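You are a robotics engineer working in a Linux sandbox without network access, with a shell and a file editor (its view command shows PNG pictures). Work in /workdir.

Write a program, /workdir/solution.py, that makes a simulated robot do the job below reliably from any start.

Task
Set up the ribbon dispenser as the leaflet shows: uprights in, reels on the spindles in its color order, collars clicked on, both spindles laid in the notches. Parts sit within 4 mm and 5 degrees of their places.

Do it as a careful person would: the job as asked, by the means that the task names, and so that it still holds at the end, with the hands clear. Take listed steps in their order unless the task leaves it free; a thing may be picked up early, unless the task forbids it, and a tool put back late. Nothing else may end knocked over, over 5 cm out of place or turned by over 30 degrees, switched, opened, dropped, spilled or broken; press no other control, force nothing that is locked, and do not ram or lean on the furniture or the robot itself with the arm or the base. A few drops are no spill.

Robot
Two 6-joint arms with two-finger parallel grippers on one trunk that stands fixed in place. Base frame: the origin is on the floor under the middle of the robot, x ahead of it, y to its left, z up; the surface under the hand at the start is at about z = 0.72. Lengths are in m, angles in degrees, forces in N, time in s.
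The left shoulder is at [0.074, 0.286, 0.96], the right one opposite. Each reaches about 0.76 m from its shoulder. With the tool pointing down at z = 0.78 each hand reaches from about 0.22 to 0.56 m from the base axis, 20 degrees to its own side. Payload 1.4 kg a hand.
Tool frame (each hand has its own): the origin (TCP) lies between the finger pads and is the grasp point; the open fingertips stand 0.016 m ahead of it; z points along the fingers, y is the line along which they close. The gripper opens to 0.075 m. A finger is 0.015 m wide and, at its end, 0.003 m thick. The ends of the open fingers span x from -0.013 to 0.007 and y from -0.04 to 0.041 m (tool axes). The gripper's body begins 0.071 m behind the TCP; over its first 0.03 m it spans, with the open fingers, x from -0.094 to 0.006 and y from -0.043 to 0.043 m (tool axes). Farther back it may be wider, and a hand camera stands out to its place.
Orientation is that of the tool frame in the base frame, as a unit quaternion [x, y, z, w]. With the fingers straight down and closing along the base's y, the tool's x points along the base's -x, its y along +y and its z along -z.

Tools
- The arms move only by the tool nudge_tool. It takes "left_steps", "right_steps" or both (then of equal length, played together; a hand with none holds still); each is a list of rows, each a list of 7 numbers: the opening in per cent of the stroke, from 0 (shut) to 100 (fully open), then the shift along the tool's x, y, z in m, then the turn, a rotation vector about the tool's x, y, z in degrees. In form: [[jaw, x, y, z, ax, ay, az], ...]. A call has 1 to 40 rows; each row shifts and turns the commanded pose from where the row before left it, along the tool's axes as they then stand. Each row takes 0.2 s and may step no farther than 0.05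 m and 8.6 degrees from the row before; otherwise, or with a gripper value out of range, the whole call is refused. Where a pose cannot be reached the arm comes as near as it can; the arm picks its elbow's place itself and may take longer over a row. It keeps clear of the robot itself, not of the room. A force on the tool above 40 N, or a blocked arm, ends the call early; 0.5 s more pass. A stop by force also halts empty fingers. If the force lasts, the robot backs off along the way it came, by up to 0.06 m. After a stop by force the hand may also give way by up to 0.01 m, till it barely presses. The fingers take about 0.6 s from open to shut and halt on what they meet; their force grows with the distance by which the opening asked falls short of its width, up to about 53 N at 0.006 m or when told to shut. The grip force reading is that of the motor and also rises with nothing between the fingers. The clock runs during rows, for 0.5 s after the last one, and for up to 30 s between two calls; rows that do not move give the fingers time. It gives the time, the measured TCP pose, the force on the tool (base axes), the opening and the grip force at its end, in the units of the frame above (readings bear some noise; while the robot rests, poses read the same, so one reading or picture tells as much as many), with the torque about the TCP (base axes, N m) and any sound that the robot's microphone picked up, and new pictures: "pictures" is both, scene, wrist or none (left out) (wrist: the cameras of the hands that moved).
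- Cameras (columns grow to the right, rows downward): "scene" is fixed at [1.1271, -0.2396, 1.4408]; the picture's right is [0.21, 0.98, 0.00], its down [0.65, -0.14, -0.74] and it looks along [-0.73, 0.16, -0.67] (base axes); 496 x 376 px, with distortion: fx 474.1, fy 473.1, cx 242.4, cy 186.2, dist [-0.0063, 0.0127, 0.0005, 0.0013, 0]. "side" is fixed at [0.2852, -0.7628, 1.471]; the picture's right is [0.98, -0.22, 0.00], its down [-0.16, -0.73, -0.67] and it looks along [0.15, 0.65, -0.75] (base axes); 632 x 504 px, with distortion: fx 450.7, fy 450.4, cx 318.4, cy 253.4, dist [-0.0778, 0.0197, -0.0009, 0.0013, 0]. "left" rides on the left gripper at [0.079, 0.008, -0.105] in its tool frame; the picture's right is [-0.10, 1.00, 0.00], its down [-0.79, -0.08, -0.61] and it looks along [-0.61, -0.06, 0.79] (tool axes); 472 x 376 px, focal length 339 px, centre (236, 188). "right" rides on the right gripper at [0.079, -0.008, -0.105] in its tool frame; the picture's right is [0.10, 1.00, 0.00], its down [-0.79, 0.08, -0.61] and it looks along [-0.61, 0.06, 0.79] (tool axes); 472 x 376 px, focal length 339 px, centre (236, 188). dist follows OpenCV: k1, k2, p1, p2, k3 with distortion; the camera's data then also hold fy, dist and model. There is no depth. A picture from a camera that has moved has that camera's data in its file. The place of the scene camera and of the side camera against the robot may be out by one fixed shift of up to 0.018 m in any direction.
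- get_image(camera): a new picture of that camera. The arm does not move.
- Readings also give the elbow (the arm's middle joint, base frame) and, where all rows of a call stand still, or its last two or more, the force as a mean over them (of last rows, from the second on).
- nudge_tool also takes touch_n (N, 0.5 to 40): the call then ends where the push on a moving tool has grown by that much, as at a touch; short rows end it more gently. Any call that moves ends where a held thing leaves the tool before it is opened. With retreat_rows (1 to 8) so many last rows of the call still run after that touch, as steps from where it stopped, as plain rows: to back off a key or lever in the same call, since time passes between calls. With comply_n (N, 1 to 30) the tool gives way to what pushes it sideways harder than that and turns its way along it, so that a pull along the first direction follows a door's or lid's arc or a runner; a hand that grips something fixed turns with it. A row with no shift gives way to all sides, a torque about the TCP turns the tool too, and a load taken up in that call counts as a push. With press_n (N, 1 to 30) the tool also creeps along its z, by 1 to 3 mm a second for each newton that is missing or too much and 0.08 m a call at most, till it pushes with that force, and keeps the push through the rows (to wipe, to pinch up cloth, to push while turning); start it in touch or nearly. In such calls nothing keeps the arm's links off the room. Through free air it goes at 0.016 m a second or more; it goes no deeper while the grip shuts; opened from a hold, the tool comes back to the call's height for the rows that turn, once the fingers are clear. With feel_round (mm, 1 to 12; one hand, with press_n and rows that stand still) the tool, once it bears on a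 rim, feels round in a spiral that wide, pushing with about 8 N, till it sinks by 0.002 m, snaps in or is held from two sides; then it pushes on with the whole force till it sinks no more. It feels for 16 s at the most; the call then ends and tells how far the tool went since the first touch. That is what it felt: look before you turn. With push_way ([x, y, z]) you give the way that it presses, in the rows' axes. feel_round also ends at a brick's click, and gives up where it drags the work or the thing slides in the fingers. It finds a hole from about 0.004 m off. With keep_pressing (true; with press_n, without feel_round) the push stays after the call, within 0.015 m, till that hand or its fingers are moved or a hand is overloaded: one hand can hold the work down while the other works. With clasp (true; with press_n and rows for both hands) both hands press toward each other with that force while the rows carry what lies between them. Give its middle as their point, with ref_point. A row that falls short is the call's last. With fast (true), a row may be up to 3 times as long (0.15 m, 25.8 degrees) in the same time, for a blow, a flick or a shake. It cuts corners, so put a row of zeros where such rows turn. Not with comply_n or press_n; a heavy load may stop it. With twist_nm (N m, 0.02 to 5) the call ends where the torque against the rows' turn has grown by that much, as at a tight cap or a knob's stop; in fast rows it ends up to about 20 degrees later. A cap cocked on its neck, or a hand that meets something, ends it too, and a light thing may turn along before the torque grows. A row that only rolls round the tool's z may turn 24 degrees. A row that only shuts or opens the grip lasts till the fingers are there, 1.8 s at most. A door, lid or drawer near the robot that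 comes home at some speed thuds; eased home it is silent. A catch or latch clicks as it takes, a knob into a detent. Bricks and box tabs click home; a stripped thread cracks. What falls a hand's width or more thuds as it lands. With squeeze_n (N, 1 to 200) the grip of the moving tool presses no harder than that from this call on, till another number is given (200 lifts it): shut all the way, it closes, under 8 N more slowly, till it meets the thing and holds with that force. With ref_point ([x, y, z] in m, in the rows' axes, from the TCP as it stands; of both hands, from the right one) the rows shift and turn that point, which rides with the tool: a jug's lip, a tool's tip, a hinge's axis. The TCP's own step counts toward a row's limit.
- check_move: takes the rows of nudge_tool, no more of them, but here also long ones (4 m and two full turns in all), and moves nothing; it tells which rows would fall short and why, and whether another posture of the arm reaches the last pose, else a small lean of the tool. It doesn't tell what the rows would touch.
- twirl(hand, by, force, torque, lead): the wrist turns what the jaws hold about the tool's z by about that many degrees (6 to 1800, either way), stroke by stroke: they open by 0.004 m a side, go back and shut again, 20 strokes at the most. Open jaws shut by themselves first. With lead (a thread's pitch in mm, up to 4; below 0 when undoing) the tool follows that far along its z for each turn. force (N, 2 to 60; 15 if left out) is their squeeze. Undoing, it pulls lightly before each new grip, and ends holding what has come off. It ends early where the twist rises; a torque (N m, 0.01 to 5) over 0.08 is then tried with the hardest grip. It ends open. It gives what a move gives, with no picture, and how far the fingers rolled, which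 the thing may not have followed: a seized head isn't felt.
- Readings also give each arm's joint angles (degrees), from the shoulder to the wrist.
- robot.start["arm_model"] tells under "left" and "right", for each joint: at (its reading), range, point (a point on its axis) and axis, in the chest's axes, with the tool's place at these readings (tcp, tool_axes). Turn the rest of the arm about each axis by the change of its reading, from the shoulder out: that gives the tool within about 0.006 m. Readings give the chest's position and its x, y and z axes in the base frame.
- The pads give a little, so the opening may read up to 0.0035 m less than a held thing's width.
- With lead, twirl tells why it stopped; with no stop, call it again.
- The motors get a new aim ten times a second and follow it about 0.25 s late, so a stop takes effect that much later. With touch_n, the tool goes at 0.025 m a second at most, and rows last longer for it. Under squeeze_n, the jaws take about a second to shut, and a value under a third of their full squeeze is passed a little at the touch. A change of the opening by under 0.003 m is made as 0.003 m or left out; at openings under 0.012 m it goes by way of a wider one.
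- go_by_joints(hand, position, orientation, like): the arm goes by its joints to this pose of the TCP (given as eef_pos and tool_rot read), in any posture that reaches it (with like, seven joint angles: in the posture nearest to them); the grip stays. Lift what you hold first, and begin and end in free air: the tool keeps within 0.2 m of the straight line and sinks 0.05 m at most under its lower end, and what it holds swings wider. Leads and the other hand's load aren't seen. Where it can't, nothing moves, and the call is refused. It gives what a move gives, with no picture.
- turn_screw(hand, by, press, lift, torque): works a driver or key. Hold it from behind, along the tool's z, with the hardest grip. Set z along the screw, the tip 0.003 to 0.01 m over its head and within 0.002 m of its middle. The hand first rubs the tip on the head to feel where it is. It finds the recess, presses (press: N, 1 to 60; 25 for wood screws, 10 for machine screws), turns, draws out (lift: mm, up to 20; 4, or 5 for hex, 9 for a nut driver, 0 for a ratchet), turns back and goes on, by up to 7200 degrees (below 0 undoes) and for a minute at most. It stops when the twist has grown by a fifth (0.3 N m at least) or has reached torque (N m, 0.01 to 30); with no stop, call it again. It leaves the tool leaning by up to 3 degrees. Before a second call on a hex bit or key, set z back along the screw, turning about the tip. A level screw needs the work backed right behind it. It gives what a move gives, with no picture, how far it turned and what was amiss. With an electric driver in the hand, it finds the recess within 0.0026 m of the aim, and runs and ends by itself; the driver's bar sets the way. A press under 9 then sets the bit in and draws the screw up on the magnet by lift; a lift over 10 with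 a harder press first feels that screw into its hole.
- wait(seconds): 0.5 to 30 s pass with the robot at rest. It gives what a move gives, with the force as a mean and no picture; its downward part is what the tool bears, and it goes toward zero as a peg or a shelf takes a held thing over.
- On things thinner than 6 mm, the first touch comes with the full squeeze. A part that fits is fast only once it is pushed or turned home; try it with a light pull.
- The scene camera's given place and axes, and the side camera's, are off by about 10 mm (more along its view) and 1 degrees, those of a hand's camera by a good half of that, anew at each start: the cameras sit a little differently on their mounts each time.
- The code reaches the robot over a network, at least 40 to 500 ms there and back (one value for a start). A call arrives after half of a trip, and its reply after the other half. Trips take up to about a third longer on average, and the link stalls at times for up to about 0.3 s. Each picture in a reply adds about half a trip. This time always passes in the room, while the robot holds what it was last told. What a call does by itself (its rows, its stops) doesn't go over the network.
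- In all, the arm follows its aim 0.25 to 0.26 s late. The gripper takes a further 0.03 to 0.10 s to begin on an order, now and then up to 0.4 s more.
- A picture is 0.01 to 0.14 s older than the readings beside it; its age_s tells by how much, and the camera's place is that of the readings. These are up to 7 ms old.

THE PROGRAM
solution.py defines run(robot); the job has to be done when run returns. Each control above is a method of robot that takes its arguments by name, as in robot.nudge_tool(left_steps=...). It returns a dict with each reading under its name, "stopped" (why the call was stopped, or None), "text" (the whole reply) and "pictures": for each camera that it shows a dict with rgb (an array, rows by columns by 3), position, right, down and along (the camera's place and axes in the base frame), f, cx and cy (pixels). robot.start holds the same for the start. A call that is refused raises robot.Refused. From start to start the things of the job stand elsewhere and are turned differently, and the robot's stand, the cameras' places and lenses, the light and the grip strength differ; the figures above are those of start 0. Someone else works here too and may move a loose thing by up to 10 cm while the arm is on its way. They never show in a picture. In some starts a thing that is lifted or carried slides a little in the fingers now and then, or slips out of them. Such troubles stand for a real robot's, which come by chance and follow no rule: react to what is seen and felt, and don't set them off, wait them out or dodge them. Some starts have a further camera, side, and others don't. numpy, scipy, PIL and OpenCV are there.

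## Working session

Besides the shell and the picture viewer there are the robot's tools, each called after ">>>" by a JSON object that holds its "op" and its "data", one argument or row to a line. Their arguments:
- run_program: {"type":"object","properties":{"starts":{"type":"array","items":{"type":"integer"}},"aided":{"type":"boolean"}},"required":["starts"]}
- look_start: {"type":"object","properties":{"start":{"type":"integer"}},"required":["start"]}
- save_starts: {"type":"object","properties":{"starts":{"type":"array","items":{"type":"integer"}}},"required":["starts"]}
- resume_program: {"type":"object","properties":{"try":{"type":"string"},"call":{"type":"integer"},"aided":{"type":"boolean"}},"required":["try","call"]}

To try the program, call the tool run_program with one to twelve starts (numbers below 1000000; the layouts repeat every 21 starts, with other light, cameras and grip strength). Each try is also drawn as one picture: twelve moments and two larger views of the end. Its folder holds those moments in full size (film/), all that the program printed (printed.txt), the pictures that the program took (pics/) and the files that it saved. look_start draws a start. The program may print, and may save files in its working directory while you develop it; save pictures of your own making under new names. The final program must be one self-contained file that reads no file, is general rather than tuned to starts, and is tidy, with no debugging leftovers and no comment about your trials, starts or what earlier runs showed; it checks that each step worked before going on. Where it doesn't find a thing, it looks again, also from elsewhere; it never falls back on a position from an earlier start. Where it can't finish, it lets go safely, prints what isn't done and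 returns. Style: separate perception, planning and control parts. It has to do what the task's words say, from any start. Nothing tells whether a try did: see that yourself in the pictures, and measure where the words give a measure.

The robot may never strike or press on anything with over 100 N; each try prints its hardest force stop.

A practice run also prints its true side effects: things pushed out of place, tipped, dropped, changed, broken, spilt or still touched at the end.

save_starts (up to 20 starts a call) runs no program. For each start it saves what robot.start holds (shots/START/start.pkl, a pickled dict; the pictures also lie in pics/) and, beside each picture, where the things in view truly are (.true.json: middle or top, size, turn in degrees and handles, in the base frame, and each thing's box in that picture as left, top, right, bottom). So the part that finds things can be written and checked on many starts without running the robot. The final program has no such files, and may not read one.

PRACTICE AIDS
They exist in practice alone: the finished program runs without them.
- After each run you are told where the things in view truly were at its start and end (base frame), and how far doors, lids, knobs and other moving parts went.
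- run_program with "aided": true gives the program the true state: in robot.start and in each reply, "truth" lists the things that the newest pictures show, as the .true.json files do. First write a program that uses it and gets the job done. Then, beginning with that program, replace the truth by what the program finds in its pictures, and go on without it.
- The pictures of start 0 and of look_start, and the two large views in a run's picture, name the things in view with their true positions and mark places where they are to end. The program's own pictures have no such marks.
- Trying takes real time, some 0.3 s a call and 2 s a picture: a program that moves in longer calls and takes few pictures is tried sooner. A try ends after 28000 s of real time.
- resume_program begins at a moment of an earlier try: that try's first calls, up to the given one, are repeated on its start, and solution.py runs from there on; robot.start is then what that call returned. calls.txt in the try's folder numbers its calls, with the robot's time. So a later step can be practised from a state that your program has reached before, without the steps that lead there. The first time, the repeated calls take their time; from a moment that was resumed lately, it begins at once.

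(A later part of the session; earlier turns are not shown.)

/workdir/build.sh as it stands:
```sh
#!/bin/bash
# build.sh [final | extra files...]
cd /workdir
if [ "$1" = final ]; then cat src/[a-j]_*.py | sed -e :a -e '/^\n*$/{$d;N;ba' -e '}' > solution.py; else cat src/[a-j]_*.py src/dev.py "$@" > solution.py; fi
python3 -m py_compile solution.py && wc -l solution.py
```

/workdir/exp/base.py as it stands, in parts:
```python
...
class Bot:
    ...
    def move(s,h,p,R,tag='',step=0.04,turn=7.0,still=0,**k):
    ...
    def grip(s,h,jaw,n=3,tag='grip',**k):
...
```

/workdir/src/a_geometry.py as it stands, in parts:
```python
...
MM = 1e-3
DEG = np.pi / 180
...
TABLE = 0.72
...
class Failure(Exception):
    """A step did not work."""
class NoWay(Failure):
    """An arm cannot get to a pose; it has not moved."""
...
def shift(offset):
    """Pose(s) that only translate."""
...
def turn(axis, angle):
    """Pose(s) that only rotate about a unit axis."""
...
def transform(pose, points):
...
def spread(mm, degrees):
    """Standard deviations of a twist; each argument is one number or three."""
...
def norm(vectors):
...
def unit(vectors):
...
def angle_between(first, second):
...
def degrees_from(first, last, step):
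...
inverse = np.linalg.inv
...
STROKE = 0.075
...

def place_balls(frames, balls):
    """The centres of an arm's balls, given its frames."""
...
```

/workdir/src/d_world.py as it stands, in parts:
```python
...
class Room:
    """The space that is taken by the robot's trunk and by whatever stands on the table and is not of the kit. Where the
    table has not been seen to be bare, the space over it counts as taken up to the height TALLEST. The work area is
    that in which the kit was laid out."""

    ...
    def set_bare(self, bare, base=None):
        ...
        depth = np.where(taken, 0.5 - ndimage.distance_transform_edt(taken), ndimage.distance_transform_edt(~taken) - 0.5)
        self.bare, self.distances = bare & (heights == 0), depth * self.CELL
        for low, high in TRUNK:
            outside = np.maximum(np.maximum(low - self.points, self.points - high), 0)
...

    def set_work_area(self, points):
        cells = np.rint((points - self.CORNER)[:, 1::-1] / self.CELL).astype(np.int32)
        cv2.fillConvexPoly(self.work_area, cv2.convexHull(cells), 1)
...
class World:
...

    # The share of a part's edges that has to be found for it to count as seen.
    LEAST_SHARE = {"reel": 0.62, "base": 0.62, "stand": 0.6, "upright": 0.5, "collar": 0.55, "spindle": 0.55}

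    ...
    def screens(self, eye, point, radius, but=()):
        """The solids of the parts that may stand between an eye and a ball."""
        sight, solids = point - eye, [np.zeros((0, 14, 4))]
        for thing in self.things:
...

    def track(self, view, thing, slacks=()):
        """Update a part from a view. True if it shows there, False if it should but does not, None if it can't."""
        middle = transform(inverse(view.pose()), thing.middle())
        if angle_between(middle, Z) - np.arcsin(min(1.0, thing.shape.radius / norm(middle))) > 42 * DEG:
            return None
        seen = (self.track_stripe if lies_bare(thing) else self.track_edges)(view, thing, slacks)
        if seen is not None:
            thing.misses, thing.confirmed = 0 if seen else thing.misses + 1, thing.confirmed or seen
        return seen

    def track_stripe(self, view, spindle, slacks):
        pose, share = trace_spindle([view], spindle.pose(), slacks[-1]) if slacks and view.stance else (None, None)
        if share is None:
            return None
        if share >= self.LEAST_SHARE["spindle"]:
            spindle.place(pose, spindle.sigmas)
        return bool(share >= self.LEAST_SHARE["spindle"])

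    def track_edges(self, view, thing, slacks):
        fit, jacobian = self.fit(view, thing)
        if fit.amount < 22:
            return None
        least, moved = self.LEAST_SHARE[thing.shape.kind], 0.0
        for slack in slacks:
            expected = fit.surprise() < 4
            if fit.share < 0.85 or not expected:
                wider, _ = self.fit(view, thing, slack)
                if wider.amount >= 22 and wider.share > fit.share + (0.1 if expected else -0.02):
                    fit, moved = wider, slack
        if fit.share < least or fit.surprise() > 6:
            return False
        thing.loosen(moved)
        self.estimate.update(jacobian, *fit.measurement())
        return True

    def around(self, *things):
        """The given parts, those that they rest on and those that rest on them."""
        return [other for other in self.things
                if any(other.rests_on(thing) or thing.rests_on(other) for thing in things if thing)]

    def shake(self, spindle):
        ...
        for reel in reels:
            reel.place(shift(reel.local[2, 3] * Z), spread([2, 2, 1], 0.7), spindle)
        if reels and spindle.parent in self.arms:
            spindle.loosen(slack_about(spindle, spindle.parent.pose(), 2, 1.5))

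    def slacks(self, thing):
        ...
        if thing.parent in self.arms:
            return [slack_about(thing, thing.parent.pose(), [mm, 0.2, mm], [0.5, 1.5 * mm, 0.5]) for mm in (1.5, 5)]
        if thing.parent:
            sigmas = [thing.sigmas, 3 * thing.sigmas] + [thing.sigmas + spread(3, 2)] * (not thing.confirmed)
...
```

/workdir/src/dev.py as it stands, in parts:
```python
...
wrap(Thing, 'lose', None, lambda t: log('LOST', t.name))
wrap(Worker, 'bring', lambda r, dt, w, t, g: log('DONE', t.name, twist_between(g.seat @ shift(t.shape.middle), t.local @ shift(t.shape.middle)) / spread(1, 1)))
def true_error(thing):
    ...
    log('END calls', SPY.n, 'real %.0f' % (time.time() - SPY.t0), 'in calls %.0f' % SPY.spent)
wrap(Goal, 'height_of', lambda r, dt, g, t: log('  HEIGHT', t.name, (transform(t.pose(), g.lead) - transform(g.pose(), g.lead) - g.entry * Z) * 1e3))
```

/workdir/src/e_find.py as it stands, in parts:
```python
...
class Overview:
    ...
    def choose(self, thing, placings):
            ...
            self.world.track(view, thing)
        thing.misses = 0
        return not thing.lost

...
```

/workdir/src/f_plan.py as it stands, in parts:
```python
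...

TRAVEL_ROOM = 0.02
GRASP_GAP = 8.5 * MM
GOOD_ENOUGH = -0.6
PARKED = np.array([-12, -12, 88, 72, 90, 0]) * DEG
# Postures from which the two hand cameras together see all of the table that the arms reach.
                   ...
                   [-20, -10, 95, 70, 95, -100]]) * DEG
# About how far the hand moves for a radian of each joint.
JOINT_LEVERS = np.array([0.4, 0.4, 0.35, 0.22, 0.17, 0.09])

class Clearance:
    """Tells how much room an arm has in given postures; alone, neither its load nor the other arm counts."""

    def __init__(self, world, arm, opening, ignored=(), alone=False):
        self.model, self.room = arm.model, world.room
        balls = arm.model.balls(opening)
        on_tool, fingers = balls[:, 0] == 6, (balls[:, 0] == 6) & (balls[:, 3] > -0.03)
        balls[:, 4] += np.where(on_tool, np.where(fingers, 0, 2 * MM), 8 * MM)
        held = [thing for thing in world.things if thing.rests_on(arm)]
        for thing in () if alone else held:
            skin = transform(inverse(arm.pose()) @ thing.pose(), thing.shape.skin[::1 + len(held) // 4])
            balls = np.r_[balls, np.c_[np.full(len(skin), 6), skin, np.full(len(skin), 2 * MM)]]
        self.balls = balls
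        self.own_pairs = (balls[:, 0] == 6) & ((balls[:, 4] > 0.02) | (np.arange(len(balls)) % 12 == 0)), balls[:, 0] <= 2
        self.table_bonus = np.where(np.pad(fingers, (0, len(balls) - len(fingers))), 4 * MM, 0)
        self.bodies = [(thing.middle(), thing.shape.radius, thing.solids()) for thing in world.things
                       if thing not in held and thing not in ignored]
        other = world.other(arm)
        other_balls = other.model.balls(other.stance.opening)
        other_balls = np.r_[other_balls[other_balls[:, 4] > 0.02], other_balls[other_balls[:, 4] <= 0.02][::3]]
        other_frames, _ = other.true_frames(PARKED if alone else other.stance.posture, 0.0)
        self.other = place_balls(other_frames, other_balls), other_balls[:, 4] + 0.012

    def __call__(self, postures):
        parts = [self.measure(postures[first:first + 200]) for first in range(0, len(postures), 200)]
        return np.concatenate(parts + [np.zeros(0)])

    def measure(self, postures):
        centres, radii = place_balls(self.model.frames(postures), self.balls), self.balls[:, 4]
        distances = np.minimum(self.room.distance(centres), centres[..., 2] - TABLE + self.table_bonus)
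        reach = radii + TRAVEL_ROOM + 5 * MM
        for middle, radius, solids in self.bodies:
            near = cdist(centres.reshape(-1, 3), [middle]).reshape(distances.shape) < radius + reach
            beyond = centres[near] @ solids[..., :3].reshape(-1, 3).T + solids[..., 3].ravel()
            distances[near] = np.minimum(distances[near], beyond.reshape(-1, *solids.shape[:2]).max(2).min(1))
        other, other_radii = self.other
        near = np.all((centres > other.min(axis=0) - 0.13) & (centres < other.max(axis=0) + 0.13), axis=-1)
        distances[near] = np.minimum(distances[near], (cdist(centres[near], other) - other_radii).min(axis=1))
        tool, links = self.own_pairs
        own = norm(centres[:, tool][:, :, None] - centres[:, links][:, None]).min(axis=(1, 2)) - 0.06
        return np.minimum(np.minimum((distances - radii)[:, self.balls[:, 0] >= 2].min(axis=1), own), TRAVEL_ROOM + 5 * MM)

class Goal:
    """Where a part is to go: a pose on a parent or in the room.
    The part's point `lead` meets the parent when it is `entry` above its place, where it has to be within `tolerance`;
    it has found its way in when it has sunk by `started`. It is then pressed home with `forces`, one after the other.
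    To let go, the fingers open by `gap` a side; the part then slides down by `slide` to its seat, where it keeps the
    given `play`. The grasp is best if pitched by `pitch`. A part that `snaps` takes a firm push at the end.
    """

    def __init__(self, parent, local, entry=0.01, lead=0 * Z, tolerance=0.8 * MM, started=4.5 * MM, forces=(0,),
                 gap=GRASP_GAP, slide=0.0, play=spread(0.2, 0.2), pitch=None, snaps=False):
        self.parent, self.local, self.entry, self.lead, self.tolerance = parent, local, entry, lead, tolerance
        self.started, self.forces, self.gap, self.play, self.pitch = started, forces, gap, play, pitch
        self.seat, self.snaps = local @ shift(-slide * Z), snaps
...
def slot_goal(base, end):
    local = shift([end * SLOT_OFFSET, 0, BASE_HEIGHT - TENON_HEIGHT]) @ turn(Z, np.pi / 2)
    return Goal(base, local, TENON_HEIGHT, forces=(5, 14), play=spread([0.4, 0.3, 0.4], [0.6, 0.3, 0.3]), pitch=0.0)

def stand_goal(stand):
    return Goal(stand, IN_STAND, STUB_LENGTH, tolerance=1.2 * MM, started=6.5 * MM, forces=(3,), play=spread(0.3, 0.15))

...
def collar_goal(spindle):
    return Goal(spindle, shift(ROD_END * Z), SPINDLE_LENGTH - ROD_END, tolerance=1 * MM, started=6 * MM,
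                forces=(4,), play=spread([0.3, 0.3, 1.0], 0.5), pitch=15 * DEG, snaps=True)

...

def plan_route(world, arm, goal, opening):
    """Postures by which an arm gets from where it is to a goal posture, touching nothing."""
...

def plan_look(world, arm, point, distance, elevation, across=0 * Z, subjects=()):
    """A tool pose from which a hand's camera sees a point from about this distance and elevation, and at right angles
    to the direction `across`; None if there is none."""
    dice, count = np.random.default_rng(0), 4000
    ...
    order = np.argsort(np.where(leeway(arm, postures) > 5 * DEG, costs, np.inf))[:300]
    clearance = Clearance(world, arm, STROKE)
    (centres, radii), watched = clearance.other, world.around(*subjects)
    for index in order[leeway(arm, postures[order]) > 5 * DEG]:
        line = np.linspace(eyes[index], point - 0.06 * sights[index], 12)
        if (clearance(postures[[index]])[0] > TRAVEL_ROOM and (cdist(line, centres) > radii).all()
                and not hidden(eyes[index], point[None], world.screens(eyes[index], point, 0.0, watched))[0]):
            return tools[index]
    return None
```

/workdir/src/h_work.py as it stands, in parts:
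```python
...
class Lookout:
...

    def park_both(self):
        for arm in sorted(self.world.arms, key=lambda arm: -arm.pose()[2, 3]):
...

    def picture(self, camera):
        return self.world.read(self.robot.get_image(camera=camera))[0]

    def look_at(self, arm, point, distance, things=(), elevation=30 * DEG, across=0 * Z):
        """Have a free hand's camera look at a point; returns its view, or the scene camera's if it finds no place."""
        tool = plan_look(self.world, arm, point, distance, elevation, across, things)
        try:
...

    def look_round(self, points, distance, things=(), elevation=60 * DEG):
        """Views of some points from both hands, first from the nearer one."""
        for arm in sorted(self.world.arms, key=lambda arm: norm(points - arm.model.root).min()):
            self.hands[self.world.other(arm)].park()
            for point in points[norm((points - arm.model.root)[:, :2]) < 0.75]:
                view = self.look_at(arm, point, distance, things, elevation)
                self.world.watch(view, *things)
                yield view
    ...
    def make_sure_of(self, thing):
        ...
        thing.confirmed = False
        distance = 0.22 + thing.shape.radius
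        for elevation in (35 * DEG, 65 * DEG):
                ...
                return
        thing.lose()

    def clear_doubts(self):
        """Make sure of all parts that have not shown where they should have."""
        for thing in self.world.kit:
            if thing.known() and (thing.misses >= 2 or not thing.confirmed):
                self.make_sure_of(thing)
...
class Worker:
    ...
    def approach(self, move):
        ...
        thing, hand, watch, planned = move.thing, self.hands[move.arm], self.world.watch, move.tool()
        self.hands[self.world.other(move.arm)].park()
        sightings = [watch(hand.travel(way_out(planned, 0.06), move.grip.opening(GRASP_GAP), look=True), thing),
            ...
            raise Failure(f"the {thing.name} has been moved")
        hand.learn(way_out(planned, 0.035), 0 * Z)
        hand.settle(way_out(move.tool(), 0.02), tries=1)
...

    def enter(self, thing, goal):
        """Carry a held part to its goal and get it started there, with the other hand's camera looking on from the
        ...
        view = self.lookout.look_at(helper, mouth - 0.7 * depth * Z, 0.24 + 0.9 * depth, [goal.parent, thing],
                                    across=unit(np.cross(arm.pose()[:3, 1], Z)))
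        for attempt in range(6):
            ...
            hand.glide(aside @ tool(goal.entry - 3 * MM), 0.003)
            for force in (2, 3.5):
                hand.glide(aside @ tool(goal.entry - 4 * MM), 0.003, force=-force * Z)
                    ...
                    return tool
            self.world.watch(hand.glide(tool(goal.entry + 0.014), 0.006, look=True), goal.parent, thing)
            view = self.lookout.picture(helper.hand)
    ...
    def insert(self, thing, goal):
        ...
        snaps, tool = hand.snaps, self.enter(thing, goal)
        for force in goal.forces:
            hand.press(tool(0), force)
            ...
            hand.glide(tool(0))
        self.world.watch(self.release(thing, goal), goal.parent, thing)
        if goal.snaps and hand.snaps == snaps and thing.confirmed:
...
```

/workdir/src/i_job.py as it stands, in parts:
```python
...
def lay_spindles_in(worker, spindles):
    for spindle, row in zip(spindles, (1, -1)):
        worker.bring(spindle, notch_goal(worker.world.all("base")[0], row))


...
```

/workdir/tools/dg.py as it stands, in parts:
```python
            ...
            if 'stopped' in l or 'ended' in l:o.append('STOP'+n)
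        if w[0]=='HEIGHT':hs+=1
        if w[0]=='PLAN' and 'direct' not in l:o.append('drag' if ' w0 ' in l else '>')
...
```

```bash
cd /workdir && cat > /tmp/e.py <<'E'
import sys;sys.path.insert(0,'tools')
from sub import *
P,W,D,F,C,K='src/f_plan.py','src/h_work.py','src/d_world.py','src/e_find.py','src/g_control.py','src/b_kit.py'
sub(P,"PARKED = np.array([-12, -12,","PARKED = np.array([-25, -12,")
sub(P,"# About how far the hand moves","SEARCH_POINTS = np.array([[x, y, TABLE] for y in np.linspace(-0.5, 0.5, 6) for x in (0.28, 0.48, 0.68)])\n# About how far the hand moves")
between(P,"class Clearance:","class Goal:",'''class Clearance:
    """Tells how much room an arm has in given postures. The other arm stands where it is, and also takes the tool poses
    `ahead`; alone, the arm holds nothing and the other one is parked."""

    def __init__(self, world, arm, opening, ignored=(), alone=False, ahead=()):
        self.model, self.room, self.zero_errors = arm.model, world.room, arm.zero_errors()
        balls = arm.model.balls(opening)
        on_tool, fingers = balls[:, 0] == 6, (balls[:, 0] == 6) & (balls[:, 3] > -0.03)
        balls[:, 4] += np.where(on_tool, np.where(fingers, 0, 2 * MM), 8 * MM)
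        held = [thing for thing in world.things if thing.rests_on(arm)]
        for thing in () if alone else held:
            skin = transform(inverse(arm.pose()) @ thing.pose(), thing.shape.skin[::1 + len(held) // 4])
            balls = np.r_[balls, np.c_[np.full(len(skin), 6), skin, np.full(len(skin), 2 * MM)]]
        self.balls = balls
        self.own_pairs = ((balls[:, 0] == 6) & ((balls[:, 4] > 0.02) | (np.arange(len(balls)) % 12 == 0)),
                          (balls[:, 0] <= 1) | ((balls[:, 0] == 2) & (balls[:, 3] < 0.7 * FOREARM)))
        self.table_bonus = np.where(np.pad(fingers, (0, len(balls) - len(fingers))), 4 * MM, 0)
        self.bodies = [(thing.middle(), thing.shape.radius, thing.solids()) for thing in world.things
                       if thing not in held and thing not in ignored]
        other = world.other(arm)
        other_balls = other.model.balls(other.stance.opening)
        other_balls = np.r_[other_balls[other_balls[:, 4] > 0.02], other_balls[other_balls[:, 4] <= 0.02][::3]]
        postures = [PARKED if alone else other.stance.posture] + [other.reading_for(tool) for tool in ahead]
        self.other = (np.concatenate([place_balls(other.true_frames(posture, 0.0)[0], other_balls) for posture in postures]),
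                      np.tile(other_balls[:, 4] + 0.012, len(postures)))

    def __call__(self, postures):
        parts = [self.measure(postures[first:first + 200]) for first in range(0, len(postures), 200)]
        return np.concatenate(parts + [np.zeros(0)])

    def measure(self, postures):
        centres, radii = place_balls(self.model.frames(postures), self.balls), self.balls[:, 4]
        distances = np.minimum(self.room.distance(centres), centres[..., 2] - TABLE + self.table_bonus)
        # The robot keeps its arms off its trunk by what their motors read, not by where they truly are.
        as_read = place_balls(self.model.frames(postures - self.zero_errors), self.balls)
        distances = np.minimum(distances, trunk_distance(as_read) - TRUNK_ROOM)
        reach = radii + TRAVEL_ROOM + 5 * MM
        for middle, radius, solids in self.bodies:
            near = cdist(centres.reshape(-1, 3), [middle]).reshape(distances.shape) < radius + reach
            beyond = centres[near] @ solids[..., :3].reshape(-1, 3).T + solids[..., 3].ravel()
            distances[near] = np.minimum(distances[near], beyond.reshape(-1, *solids.shape[:2]).max(2).min(1))
        other, other_radii = self.other
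        near = np.all((centres > other.min(axis=0) - 0.13) & (centres < other.max(axis=0) + 0.13), axis=-1)
        distances[near] = np.minimum(distances[near], (cdist(centres[near], other) - other_radii).min(axis=1))
        tool, links = self.own_pairs
        own = norm(centres[:, tool][:, :, None] - centres[:, links][:, None]).min(axis=(1, 2)) - 0.06
        return np.minimum(np.minimum((distances - radii)[:, self.balls[:, 0] >= 2].min(axis=1), own), TRAVEL_ROOM + 5 * MM)


''')
sub(P,"TRAVEL_ROOM = 0.02\n","TRAVEL_ROOM, TRUNK_ROOM = 0.02, 6 * MM\n")
sub('src/a_geometry.py',"def place_balls(",'''def trunk_distance(points):
    return np.min([norm(np.maximum(np.maximum(low - points, points - high), 0)) for low, high in TRUNK], axis=0)


def place_balls(''')
between(D,"        self.bare, self.distances = bare &","\n    def set_work_area",'''        self.bare, self.distances = bare & (heights == 0), depth * self.CELL
''')
sub(D,'''"""The space that is taken by the robot's trunk and by whatever stands on the table and is not of the kit. Where the
    table has not been seen to be bare, the space over it counts as taken up to the height TALLEST. The work area is
    that in which the kit was laid out."""''','''"""The space that is taken by whatever stands on the table and is not of the kit. Where the table has not been seen
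    to be bare, the space over it counts as taken up to the height TALLEST. The work area is that in which the kit was
    laid out."""''')
sub(D,'''"""The solids of the parts that may stand between an eye and a ball."""
        sight, solids = point - eye, [np.zeros((0, 14, 4))]''','''"""The solids, of the trunk and of the parts, that may stand between an eye and a ball."""
        sight, solids = point - eye, [[box(*corners) for corners in TRUNK]]''')
between(P,"def plan_route(","def plan_look(",'''class Router:
    """Finds postures by which an arm gets from one end to the other and keeps some room, less near ends that have less."""

    def __init__(self, clearance, ends, room):
        self.clearance, self.ends, self.room, self.end_room = clearance, ends, room, clearance(ends) - 1.5 * MM

    def advance(self, first, second):
        """How far the arm gets on the straight way between two postures."""
        line = np.linspace(first, second, int(norm((second - first) * JOINT_LEVERS) / 0.01) + 3)
        for index in range(1, len(line), 12):
            part = line[index:index + 12]
            away = cdist(part * JOINT_LEVERS, self.ends * JOINT_LEVERS)
            free = self.clearance(part) >= np.minimum((self.end_room + self.room * away / 0.13).min(axis=1), self.room)
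            if not free.all():
                return line[max(index + free.argmin() - 2, 0)]
        return second

    def grow(self, tree, target):
        """Add a branch toward a posture to a tree, which is a list of ways from its root; returns that way."""
        way = min(tree, key=lambda way: norm((way[-1] - target) * JOINT_LEVERS))
        tree.append(way + [self.advance(way[-1], target)])
        return tree[-1]

    def shorten(self, route):
        if len(route) < 3:
            return route
        straight = (index for index in range(len(route) - 1, 1, -1) if self.advance(route[0], route[index]) is route[index])
        return route[:1] + self.shorten(route[next(straight, 1):])

    def search(self, targets):
        """Grow a tree from each end toward the targets and toward the other tree, till they meet; None if they don't."""
        trees = [[[end]] for end in self.ends]
        for target in targets:
            for side in (0, 1):
                way = self.grow(trees[side], target)
                back = self.grow(trees[1 - side], way[-1])
                if back[-1] is way[-1]:
                    return self.shorten((way + back[-2::-1])[::1 - 2 * side])
        return None


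def plan_route(world, arm, goal, opening):
    """Postures by which an arm gets from where it is to a goal posture, touching nothing."""
    model, clearance, dice = arm.model, Clearance(world, arm, opening), np.random.default_rng(0)
    start = model.solve(arm.pose())
    ends = np.array([start if np.isfinite(start).all() else arm.stance.posture + arm.zero_errors(), goal])
    tools = model.tool(ends)
    raised = ([model.solve(shift(height * Z) @ tools) for height in (0.04, 0.09, 0.15, 0.22)]
              + [model.solve(way_out(tools, distance)) for distance in (0.04, 0.1)]
              + [ends - np.array([0, angle, 0, 0, 0, 0]) for angle in degrees_from(10, 40, 15)])
    scattered = ends[0] + dice.random((200, 1)) * (ends[1] - ends[0]) + dice.normal([0, -15, 0, 0, 0, 0], 25, (200, 6)) * DEG
    targets = np.concatenate(raised + [[PARKED], scattered])
    targets = [goal, *targets[leeway(arm, targets) > 0][:90]]
    for room in (TRAVEL_ROOM, 0.012, 0.005):
        route = Router(clearance, ends, room).search(targets)
        if route:
            return route
    raise NoWay(f"the {arm.hand} arm finds no free way")


''')
sub(P,'''across=0 * Z, subjects=()):
    """A tool pose from which a hand's camera sees a point from about this distance and elevation, and at right angles
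    to the direction `across`; None if there is none."""''','''across, subjects, ahead):
    """A tool pose from which a hand's camera sees a point from about this distance and elevation, and at right angles
    to the direction `across`, clear of the other hand's poses `ahead`; None if there is none."""''')
sub(P,"clearance = Clearance(world, arm, STROKE)\n    (centres, radii), watched = clearance.other,","clearance = Clearance(world, arm, STROKE, ahead=ahead)\n    (centres, radii), watched = Clearance(world, arm, STROKE).other,")
sub(P,"(cdist(line, centres) > radii).all()\n                and not hidden","(cdist(line, centres) > radii).all()\n                and world.room.distance(line).min() > 0\n                and not hidden")
# goals
sub(P,"It is then pressed home with `forces`, one after the other.\n    To let go, the fingers open by `gap` a side; the part then slides down by `slide` to its seat, where it keeps the\n    given `play`. The grasp is best if pitched by `pitch`. A part that `snaps` takes a firm push at the end.",
"It is then pressed home with `force`, or is left to `slide` that\n    far down to its seat, where it keeps the given `play`. To let go, the fingers open by `gap` a side. The grasp is best\n    if pitched by `pitch`. A part that `snaps` takes a firm push at the end.")
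sub(P,"forces=(0,),\n","force=0,\n")
sub(P,"self.started, self.forces, self.gap, self.play, self.pitch = started, forces,","self.started, self.force, self.gap, self.play, self.pitch = started, force,")
sub(P,"forces=(5, 14)","force=14");sub(P,"forces=(3,)","force=3");sub(P,"forces=(4,), play=spread([0.3","force=4, play=spread([0.3");sub(P,"forces=(4,)","force=4")
# tracking
between(D,"    def track(self","    def around(",'''    def track(self, view, thing, slacks=()):
        """Update a part from a view. True if it shows there, False if it should but does not, else None. What shows in
        its place on another part vouches for that one, too."""
        middle = transform(inverse(view.pose()), thing.middle())
        if angle_between(middle, Z) - np.arcsin(min(1.0, thing.shape.radius / norm(middle))) > 42 * DEG:
            return None
        seen = (self.track_stripe if lies_bare(thing) else self.track_edges)(view, thing, slacks)
        thing.misses += seen is False
        threaded = thing.parent in self.all("spindle") and norm(thing.local[:2, 3]) < ROD_RADIUS
        for part in [thing, thing.parent][:1 + threaded] if seen else ():
            part.misses, part.confirmed = 0, True
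        return seen

    def track_stripe(self, view, spindle, slacks):
        """Only a view from the side that shows both ends of a spindle tells where it lies along its axis."""
        if not (slacks and view.stance):
            return None
        ends = transform(spindle.pose(), np.outer([-0.015, SPINDLE_LENGTH + 0.015], Z))
        sight = unit(spindle.middle() - view.pose()[:3, 3])
        whole = view.shows(view.pixels(ends[None])).all() and abs(sight @ spindle.pose()[:3, 2]) < 0.65
        heading = shift(spindle.middle()) @ turn(Z, np.arctan2(*spindle.pose()[[1, 0], 2]))
        pose, share = trace_spindle([view], spindle.pose(), slack_about(spindle, heading, [12 * whole, 12, 0], [0, 0, 8]))
        seen = None if share is None else bool(share >= self.LEAST_SHARE["spindle"])
        if seen:
            spindle.local = pose
        return seen

    def track_edges(self, view, thing, slacks):
        fit, jacobian = self.fit(view, thing)
        if fit.amount < 22:
            return None
        absent, moved = fit.share < self.CHANCE_SHARE or fit.surprise() > 6, 0.0
        for slack in slacks:
            expected = fit.surprise() < 4
            if fit.share < 0.85 or not expected:
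                wider, _ = self.fit(view, thing, slack)
                if wider.amount >= 22 and wider.share > fit.share + (0.1 if expected else -0.02):
                    fit, moved = wider, slack
        if fit.share < self.LEAST_SHARE[thing.shape.kind] or fit.surprise() > 6:
            return False if absent else None
        thing.loosen(moved)
        self.estimate.update(jacobian, *fit.measurement())
        return True

''')
sub(D,'''    # The share of a part's edges that has to be found for it to count as seen.
''','''    # The share of a part's edges that may be found by chance, and that which has to be found for it to count as seen.
    CHANCE_SHARE = 0.42
''')
sub(D,"[0.5, 1.5 * mm, 0.5]) for mm in (1.5, 5)]","[0.5, 1.5 * mm, 0.5])\n                    for mm in (1.5, 5, 10)[:3 - thing.confirmed]]")
sub(F,"        thing.misses = 0\n","        thing.misses, thing.confirmed = 0, True\n")
# work
between(W,"    def park_both(","    def picture(",'''    def make_room_for(self, arm):
        """Park the other arm; if this one is in its way, it goes first."""
        try:
            self.hands[self.world.other(arm)].park()
        except NoWay:
            self.hands[arm].park()
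            self.hands[self.world.other(arm)].park()

    def park_both(self):
        lower = min(self.world.arms, key=lambda arm: arm.pose()[2, 3])
        self.make_room_for(lower)
        self.hands[lower].park()

''')
sub(W,"elevation=30 * DEG, across=0 * Z):","elevation=30 * DEG, across=0 * Z, ahead=()):")
sub(W,"elevation, across, things)","elevation, across, things, ahead)")
sub(W,"things=(), elevation=60 * DEG):","things=(), elevation=60 * DEG, across=0 * Z):")
sub(W,"            self.hands[self.world.other(arm)].park()\n            for point","            self.make_room_for(arm)\n            for point")
sub(W,"distance, things, elevation)\n","distance, things, elevation, across)\n")
between(W,"        distance = 0.22 + thing.shape.radius","        thing.lose()",'''        distance, across = 0.22 + thing.shape.radius, thing.pose()[:3, 2] * [1, 1, 0]
        for elevation in (35 * DEG, 65 * DEG)[::1 if thing.parent else -1]:
            if any(thing.confirmed for _ in self.look_round(thing.middle()[None], distance, [thing], elevation, across)):
                return
''')
sub(W,'''"""Make sure of all parts that have not shown where they should have."""
        for thing in self.world.kit:
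            if thing.known() and (thing.misses >= 2 or not thing.confirmed):''','''"""Make sure of all parts that have not shown where they should have. What is on a spindle stays on it."""
        for thing in self.world.kit:
            doubted = thing.misses >= 2 and thing.parent not in self.world.all("spindle")
            if thing.known() and (doubted or not thing.confirmed):''')
between(W,"        self.hands[self.world.other(move.arm)].park()","        hand.learn(way_out(planned",'''        self.lookout.make_room_for(move.arm)
        sightings = [watch(hand.travel(way_out(planned, 0.06), move.grip.opening(GRASP_GAP), look=True), thing),
                     watch(hand.glide(way_out(planned, 0.035), look=True), thing)]
        if (False in sightings and True not in sightings) or norm(move.tool()[:3, 3] - planned[:3, 3]) > 8 * MM:
            thing.confirmed = False
            raise Failure(f"the {thing.name} is not where it was")
''')
sub(W,"across=unit(np.cross(arm.pose()[:3, 1], Z)))","across=unit(np.cross(arm.pose()[:3, 1], Z)), ahead=[tool(0), way_out(tool(0), 0.06)])")
between(W,"            for force in (2, 3.5):","            self.world.watch(hand.glide(tool(goal.entry + 0.014)",'''            hand.glide(aside @ tool(goal.entry - 4 * MM), 0.003, force=-2 * Z)
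            if self.lower(thing, goal, lambda height: aside @ tool(height), goal.entry - goal.started):
                return tool
''')
sub(W,"    def enter(self",'''    def lower(self, thing, goal, tool, floor):
        """Push a held part gently down for as long as it sinks; tells whether it got down to a height, the floor."""
        height, before = goal.height_of(thing), np.inf
        while floor < height < before - 1 * MM:
            self.hands[thing.parent].glide(tool(height - 4 * MM), 0.003, force=-3.5 * Z)
            height, before = goal.height_of(thing), height
        return height <= floor

    def enter(self''')
between(W,"        for force in goal.forces:","        self.world.watch(self.release(",'''        hand.press(tool(0), min(goal.force, 3))
        if goal.force:
            self.lower(thing, goal, tool, -0.03)
            hand.press(tool(min(goal.height_of(thing), 0)), goal.force)
            hand.glide(tool(goal.height_of(thing)))
''')
sub(W,"                self.hands[self.world.other(arm)].park()\n                places","                self.lookout.make_room_for(arm)\n                places")
sub('src/dev.py',"lambda r, dt, w, t, g: log('DONE', t.name, twist","lambda r, dt, w, t, g=None: log('DONE', t.name, g and twist")
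sub('src/dev.py',"wrap(Goal, 'height_of',","wrap(Worker, 'lower', lambda r, dt, w, t, g, tool, floor: log('  BLOCKED') if not r and floor > -0.03 else 0)\nwrap(Goal, 'height_of',")
sub('tools/dg.py',"=='HEIGHT'","=='BLOCKED'");sub('tools/dg.py',"hs>2","hs")
sub('src/i_job.py','''    for spindle, row in zip(spindles, (1, -1)):
        worker.bring(spindle, notch_goal(worker.world.all("base")[0], row))
''','''    """Lay both spindles in, then make sure that laying the second has left the first in its place."""
    for spindle, row in 2 * list(zip(spindles, (1, -1))):
        spindle.confirmed = False
        worker.bring(spindle, notch_goal(worker.world.all("base")[0], row))
''')
E
python3 /tmp/e.py && ./build.sh && python3 tools/t30.py /tmp/g/nw*.pkl | grep -v room
```

```text
2287 solution.py
2 len 0.06 0.0s
5 len 1.07 0.8s
4 len 1.38 2.1s
5 len 0.91 1.5s
```

```bash
cd /workdir && python3 - <<'E'
import sys;sys.path.insert(0,'tools')
from sub import *
sub('src/d_world.py',"spread([2, 2, 1], 0.7), spindle)\n","spread([2, 2, 1], 0.7), spindle)\n            reel.confirmed = True\n")
E
./build.sh; cat > tools/all.sh <<'E'
cd /workdir; python3 $1 runs/012_start{42,43,45,48,49,51} runs/014_start{44,46,50,52} > /tmp/a.txt 2>&1 & python3 $1 runs/012_start{53,54,55,56,57,59} runs/014_start{58,60,61,62} > /tmp/b.txt 2>&1; wait; cat /tmp/a.txt /tmp/b.txt | grep -v "is set up"
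E
time bash tools/all.sh tools/ideal.py
```

```text
2288 solution.py
Still running in the background as job /tmp/bash_jobs.1000/e36a12a4e5ca (pid 4666).
```

```bash
cd /workdir; cat /tmp/bash_jobs.1000/e36a12a4e5ca/stdout; python3 tools/dg.py /tmp/fk/dev{42,43,44,45,46,48,49,50,51,52,53,54,55,56,57,58,59,60,61,62}.txt | sed -E 's/ (ora|yel|gre|tea|blu|red|pin|whi|pur|bla)/./g; s/\{The dispenser is set up. /OK/; s/^.*dev//; s/^v?//'
```

```text
2288 solution.py
42: A collar took the full push without a click.
A collar took the full push without a click.
43: A collar took the full push without a click.
A collar took the full push without a click.
45: A collar took the full push without a click.
A collar took the full push without a click.
48: A collar took the full push without a click.
A collar took the full push without a click.
49: A collar took the full push without a click.
A collar took the full push without a click.
51: Stopped, because the upright cannot be brought to its place. Not done: uprights in; reels on the spindles; collars clicked on; spindles laid in the notches.
44: A collar took the full push without a click.
A collar took the full push without a click.
46: A collar took the full push without a click.
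A collar took the full push without a click.
50: A collar took the full push without a click.
A collar took the full push without a click.
52: A collar took the full push without a click.
A collar took the full push without a click.
53: A collar took the full push without a click.
A collar took the full push without a click.
54: Stopped, because the spindle cannot be brought to its place. Not done: uprights in; reels on the spindles; collars clicked on; spindles laid in the notches.
55: A collar took the full push without a click.
A collar took the full push without a click.
56: A collar took the full push without a click.
A collar took the full push without a click.
57: A collar took the full push without a click.
A collar took the full push without a click.
59: A collar took the full push without a click.
A collar took the full push without a click.
58: A collar took the full push without a click.
A collar took the full push without a click.
60: A collar took the full push without a click.
A collar took the full push without a click.
61: A collar took the full push without a click.
A collar took the full push without a click.
62: A collar took the full push without a click.
A collar took the full push without a click.
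42.txt > upr upr spi..... spi. >. >... {A collar took full push without a clic #388} col > {A collar took full push without a clic #463} col SURE?spi#464 spi SURE?spi#487 spi SURE?spi#510 spi SURE?spi#512 spi OK#514}
43.txt upr upr spi..... > spi. >... >. {A collar took full push without a clic #375} col {A collar took full push without a clic #437} col SURE?spi#438 > spi SURE?spi#473 spi SURE?spi#494 spi SURE?spi#496 spi OK#498}
44.txt drag >. upr upr > spi >.. >.. >. spi >.. >... {A collar took full push without a clic #441} col {A collar took full push without a clic #503} col SURE?spi#504 > spi SURE?spi#540 spi SURE?spi#563 spi SURE?spi#564 spi OK#566}
45.txt upr upr > spi >. >.... > spi.... >. {A collar took full push without a clic #401} col {A collar took full push without a clic #463} col SURE?spi#464 > spi SURE?spi#500 spi SURE?spi#522 spi SURE?spi#524 spi OK#526}
46.txt upr upr spi..... spi..... {A collar took full push without a clic #351} col {A collar took full push without a clic #413} col SURE?spi#414 spi SURE?spi#441 spi SURE?spi#464 spi SURE?spi#466 spi OK#468}
48.txt drag col upr upr > spi >..... > spi.. >... > {A collar took full push without a clic #418} col > {A collar took full push without a clic #493} col SURE?spi#494 > spi SURE?spi#529 spi SURE?spi#552 spi SURE?spi#554 spi OK#556}
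49.txt upr upr spi..... > spi. >. >.. >. {A collar took full push without a clic #393} col {A collar took full push without a clic #455} col SURE?spi#456 > spi SURE?spi#494 spi SURE?spi#516 spi SURE?spi#518 spi OK#520}
50.txt upr upr spi >. >.... > spi.. >. >. >. {A collar took full push without a clic #428} col {A collar took full push without a clic #499} col SURE?spi#500 > spi SURE?spi#539 spi SURE?spi#565 spi SURE?spi#567 spi OK#569}
51.txt {upright cannot be brought to its place #22} {upright cannot be brought to its place #22} {upright cannot be brought to its place #22} {upright cannot be brought to its place #22} {Stopped, because upright cannot be bro #22}
52.txt upr upr spi >..... > spi >.. >.. >. {A collar took full push without a clic #409} col {A collar took full push without a clic #471} col SURE?spi#472 spi SURE?spi#498 spi SURE?spi#523 spi SURE?spi#525 spi OK#527}
53.txt > col upr upr spi..... spi..... {A collar took full push without a clic #351} col {A collar took full push without a clic #413} col SURE?spi#414 spi SURE?spi#436 spi SURE?spi#458 spi SURE?spi#460 spi OK#462}
54.txt > drag. {spindle cannot be brought to its place #52} {spindle cannot be brought to its place #52} {spindle cannot be brought to its place #52} {spindle cannot be brought to its place #52} {Stopped, because spindle cannot be bro #52}
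55.txt upr upr > spi..... spi.. >... {A collar took full push without a clic #365} col {A collar took full push without a clic #427} col SURE?spi#428 > spi SURE?spi#464 spi SURE?spi#486 spi SURE?spi#488 spi OK#490}
56.txt drag. > upr upr spi >.. >... > spi. >. >.. >. {A collar took full push without a clic #443} col {A collar took full push without a clic #506} col SURE?spi#507 > spi SURE?spi#542 > spi SURE?spi#575 spi SURE?spi#577 spi OK#580}
57.txt > spi upr upr spi.. >... > spi >.... >. {A collar took full push without a clic #402} col {A collar took full push without a clic #464} col SURE?spi#465 > spi SURE?spi#500 spi SURE?spi#523 spi SURE?spi#525 spi OK#528}
58.txt upr upr spi..... spi.... >. {A collar took full push without a clic #356} col > {A collar took full push without a clic #431} col SURE?spi#432 > spi SURE?spi#468 spi SURE?spi#491 spi SURE?spi#493 spi OK#495}
59.txt > upr upr....... >... {A collar took full push without a clic #335} col {A collar took full push without a clic #397} col SURE?spi#398 > spi SURE?spi#435 > spi SURE?spi#472 spi SURE?spi#474 spi OK#476}
60.txt upr upr > spi >..... spi.. >... {A collar took full push without a clic #378} col {A collar took full push without a clic #442} col SURE?spi#443 > spi SURE?spi#479 spi SURE?spi#501 spi SURE?spi#503 spi OK#505}
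61.txt >. drag. upr upr spi..... > spi... >. >. {A collar took full push without a clic #402} col {A collar took full push without a clic #464} col SURE?spi#465 > spi SURE?spi#502 spi SURE?spi#524 spi SURE?spi#526 spi OK#528}
62.txt upr upr spi..... spi.. >.. >. {A collar took full push without a clic #368} col {A collar took full push without a clic #430} col SURE?spi#431 > spi SURE?spi#469 spi SURE?spi#492 spi SURE?spi#494 spi OK#496}
```

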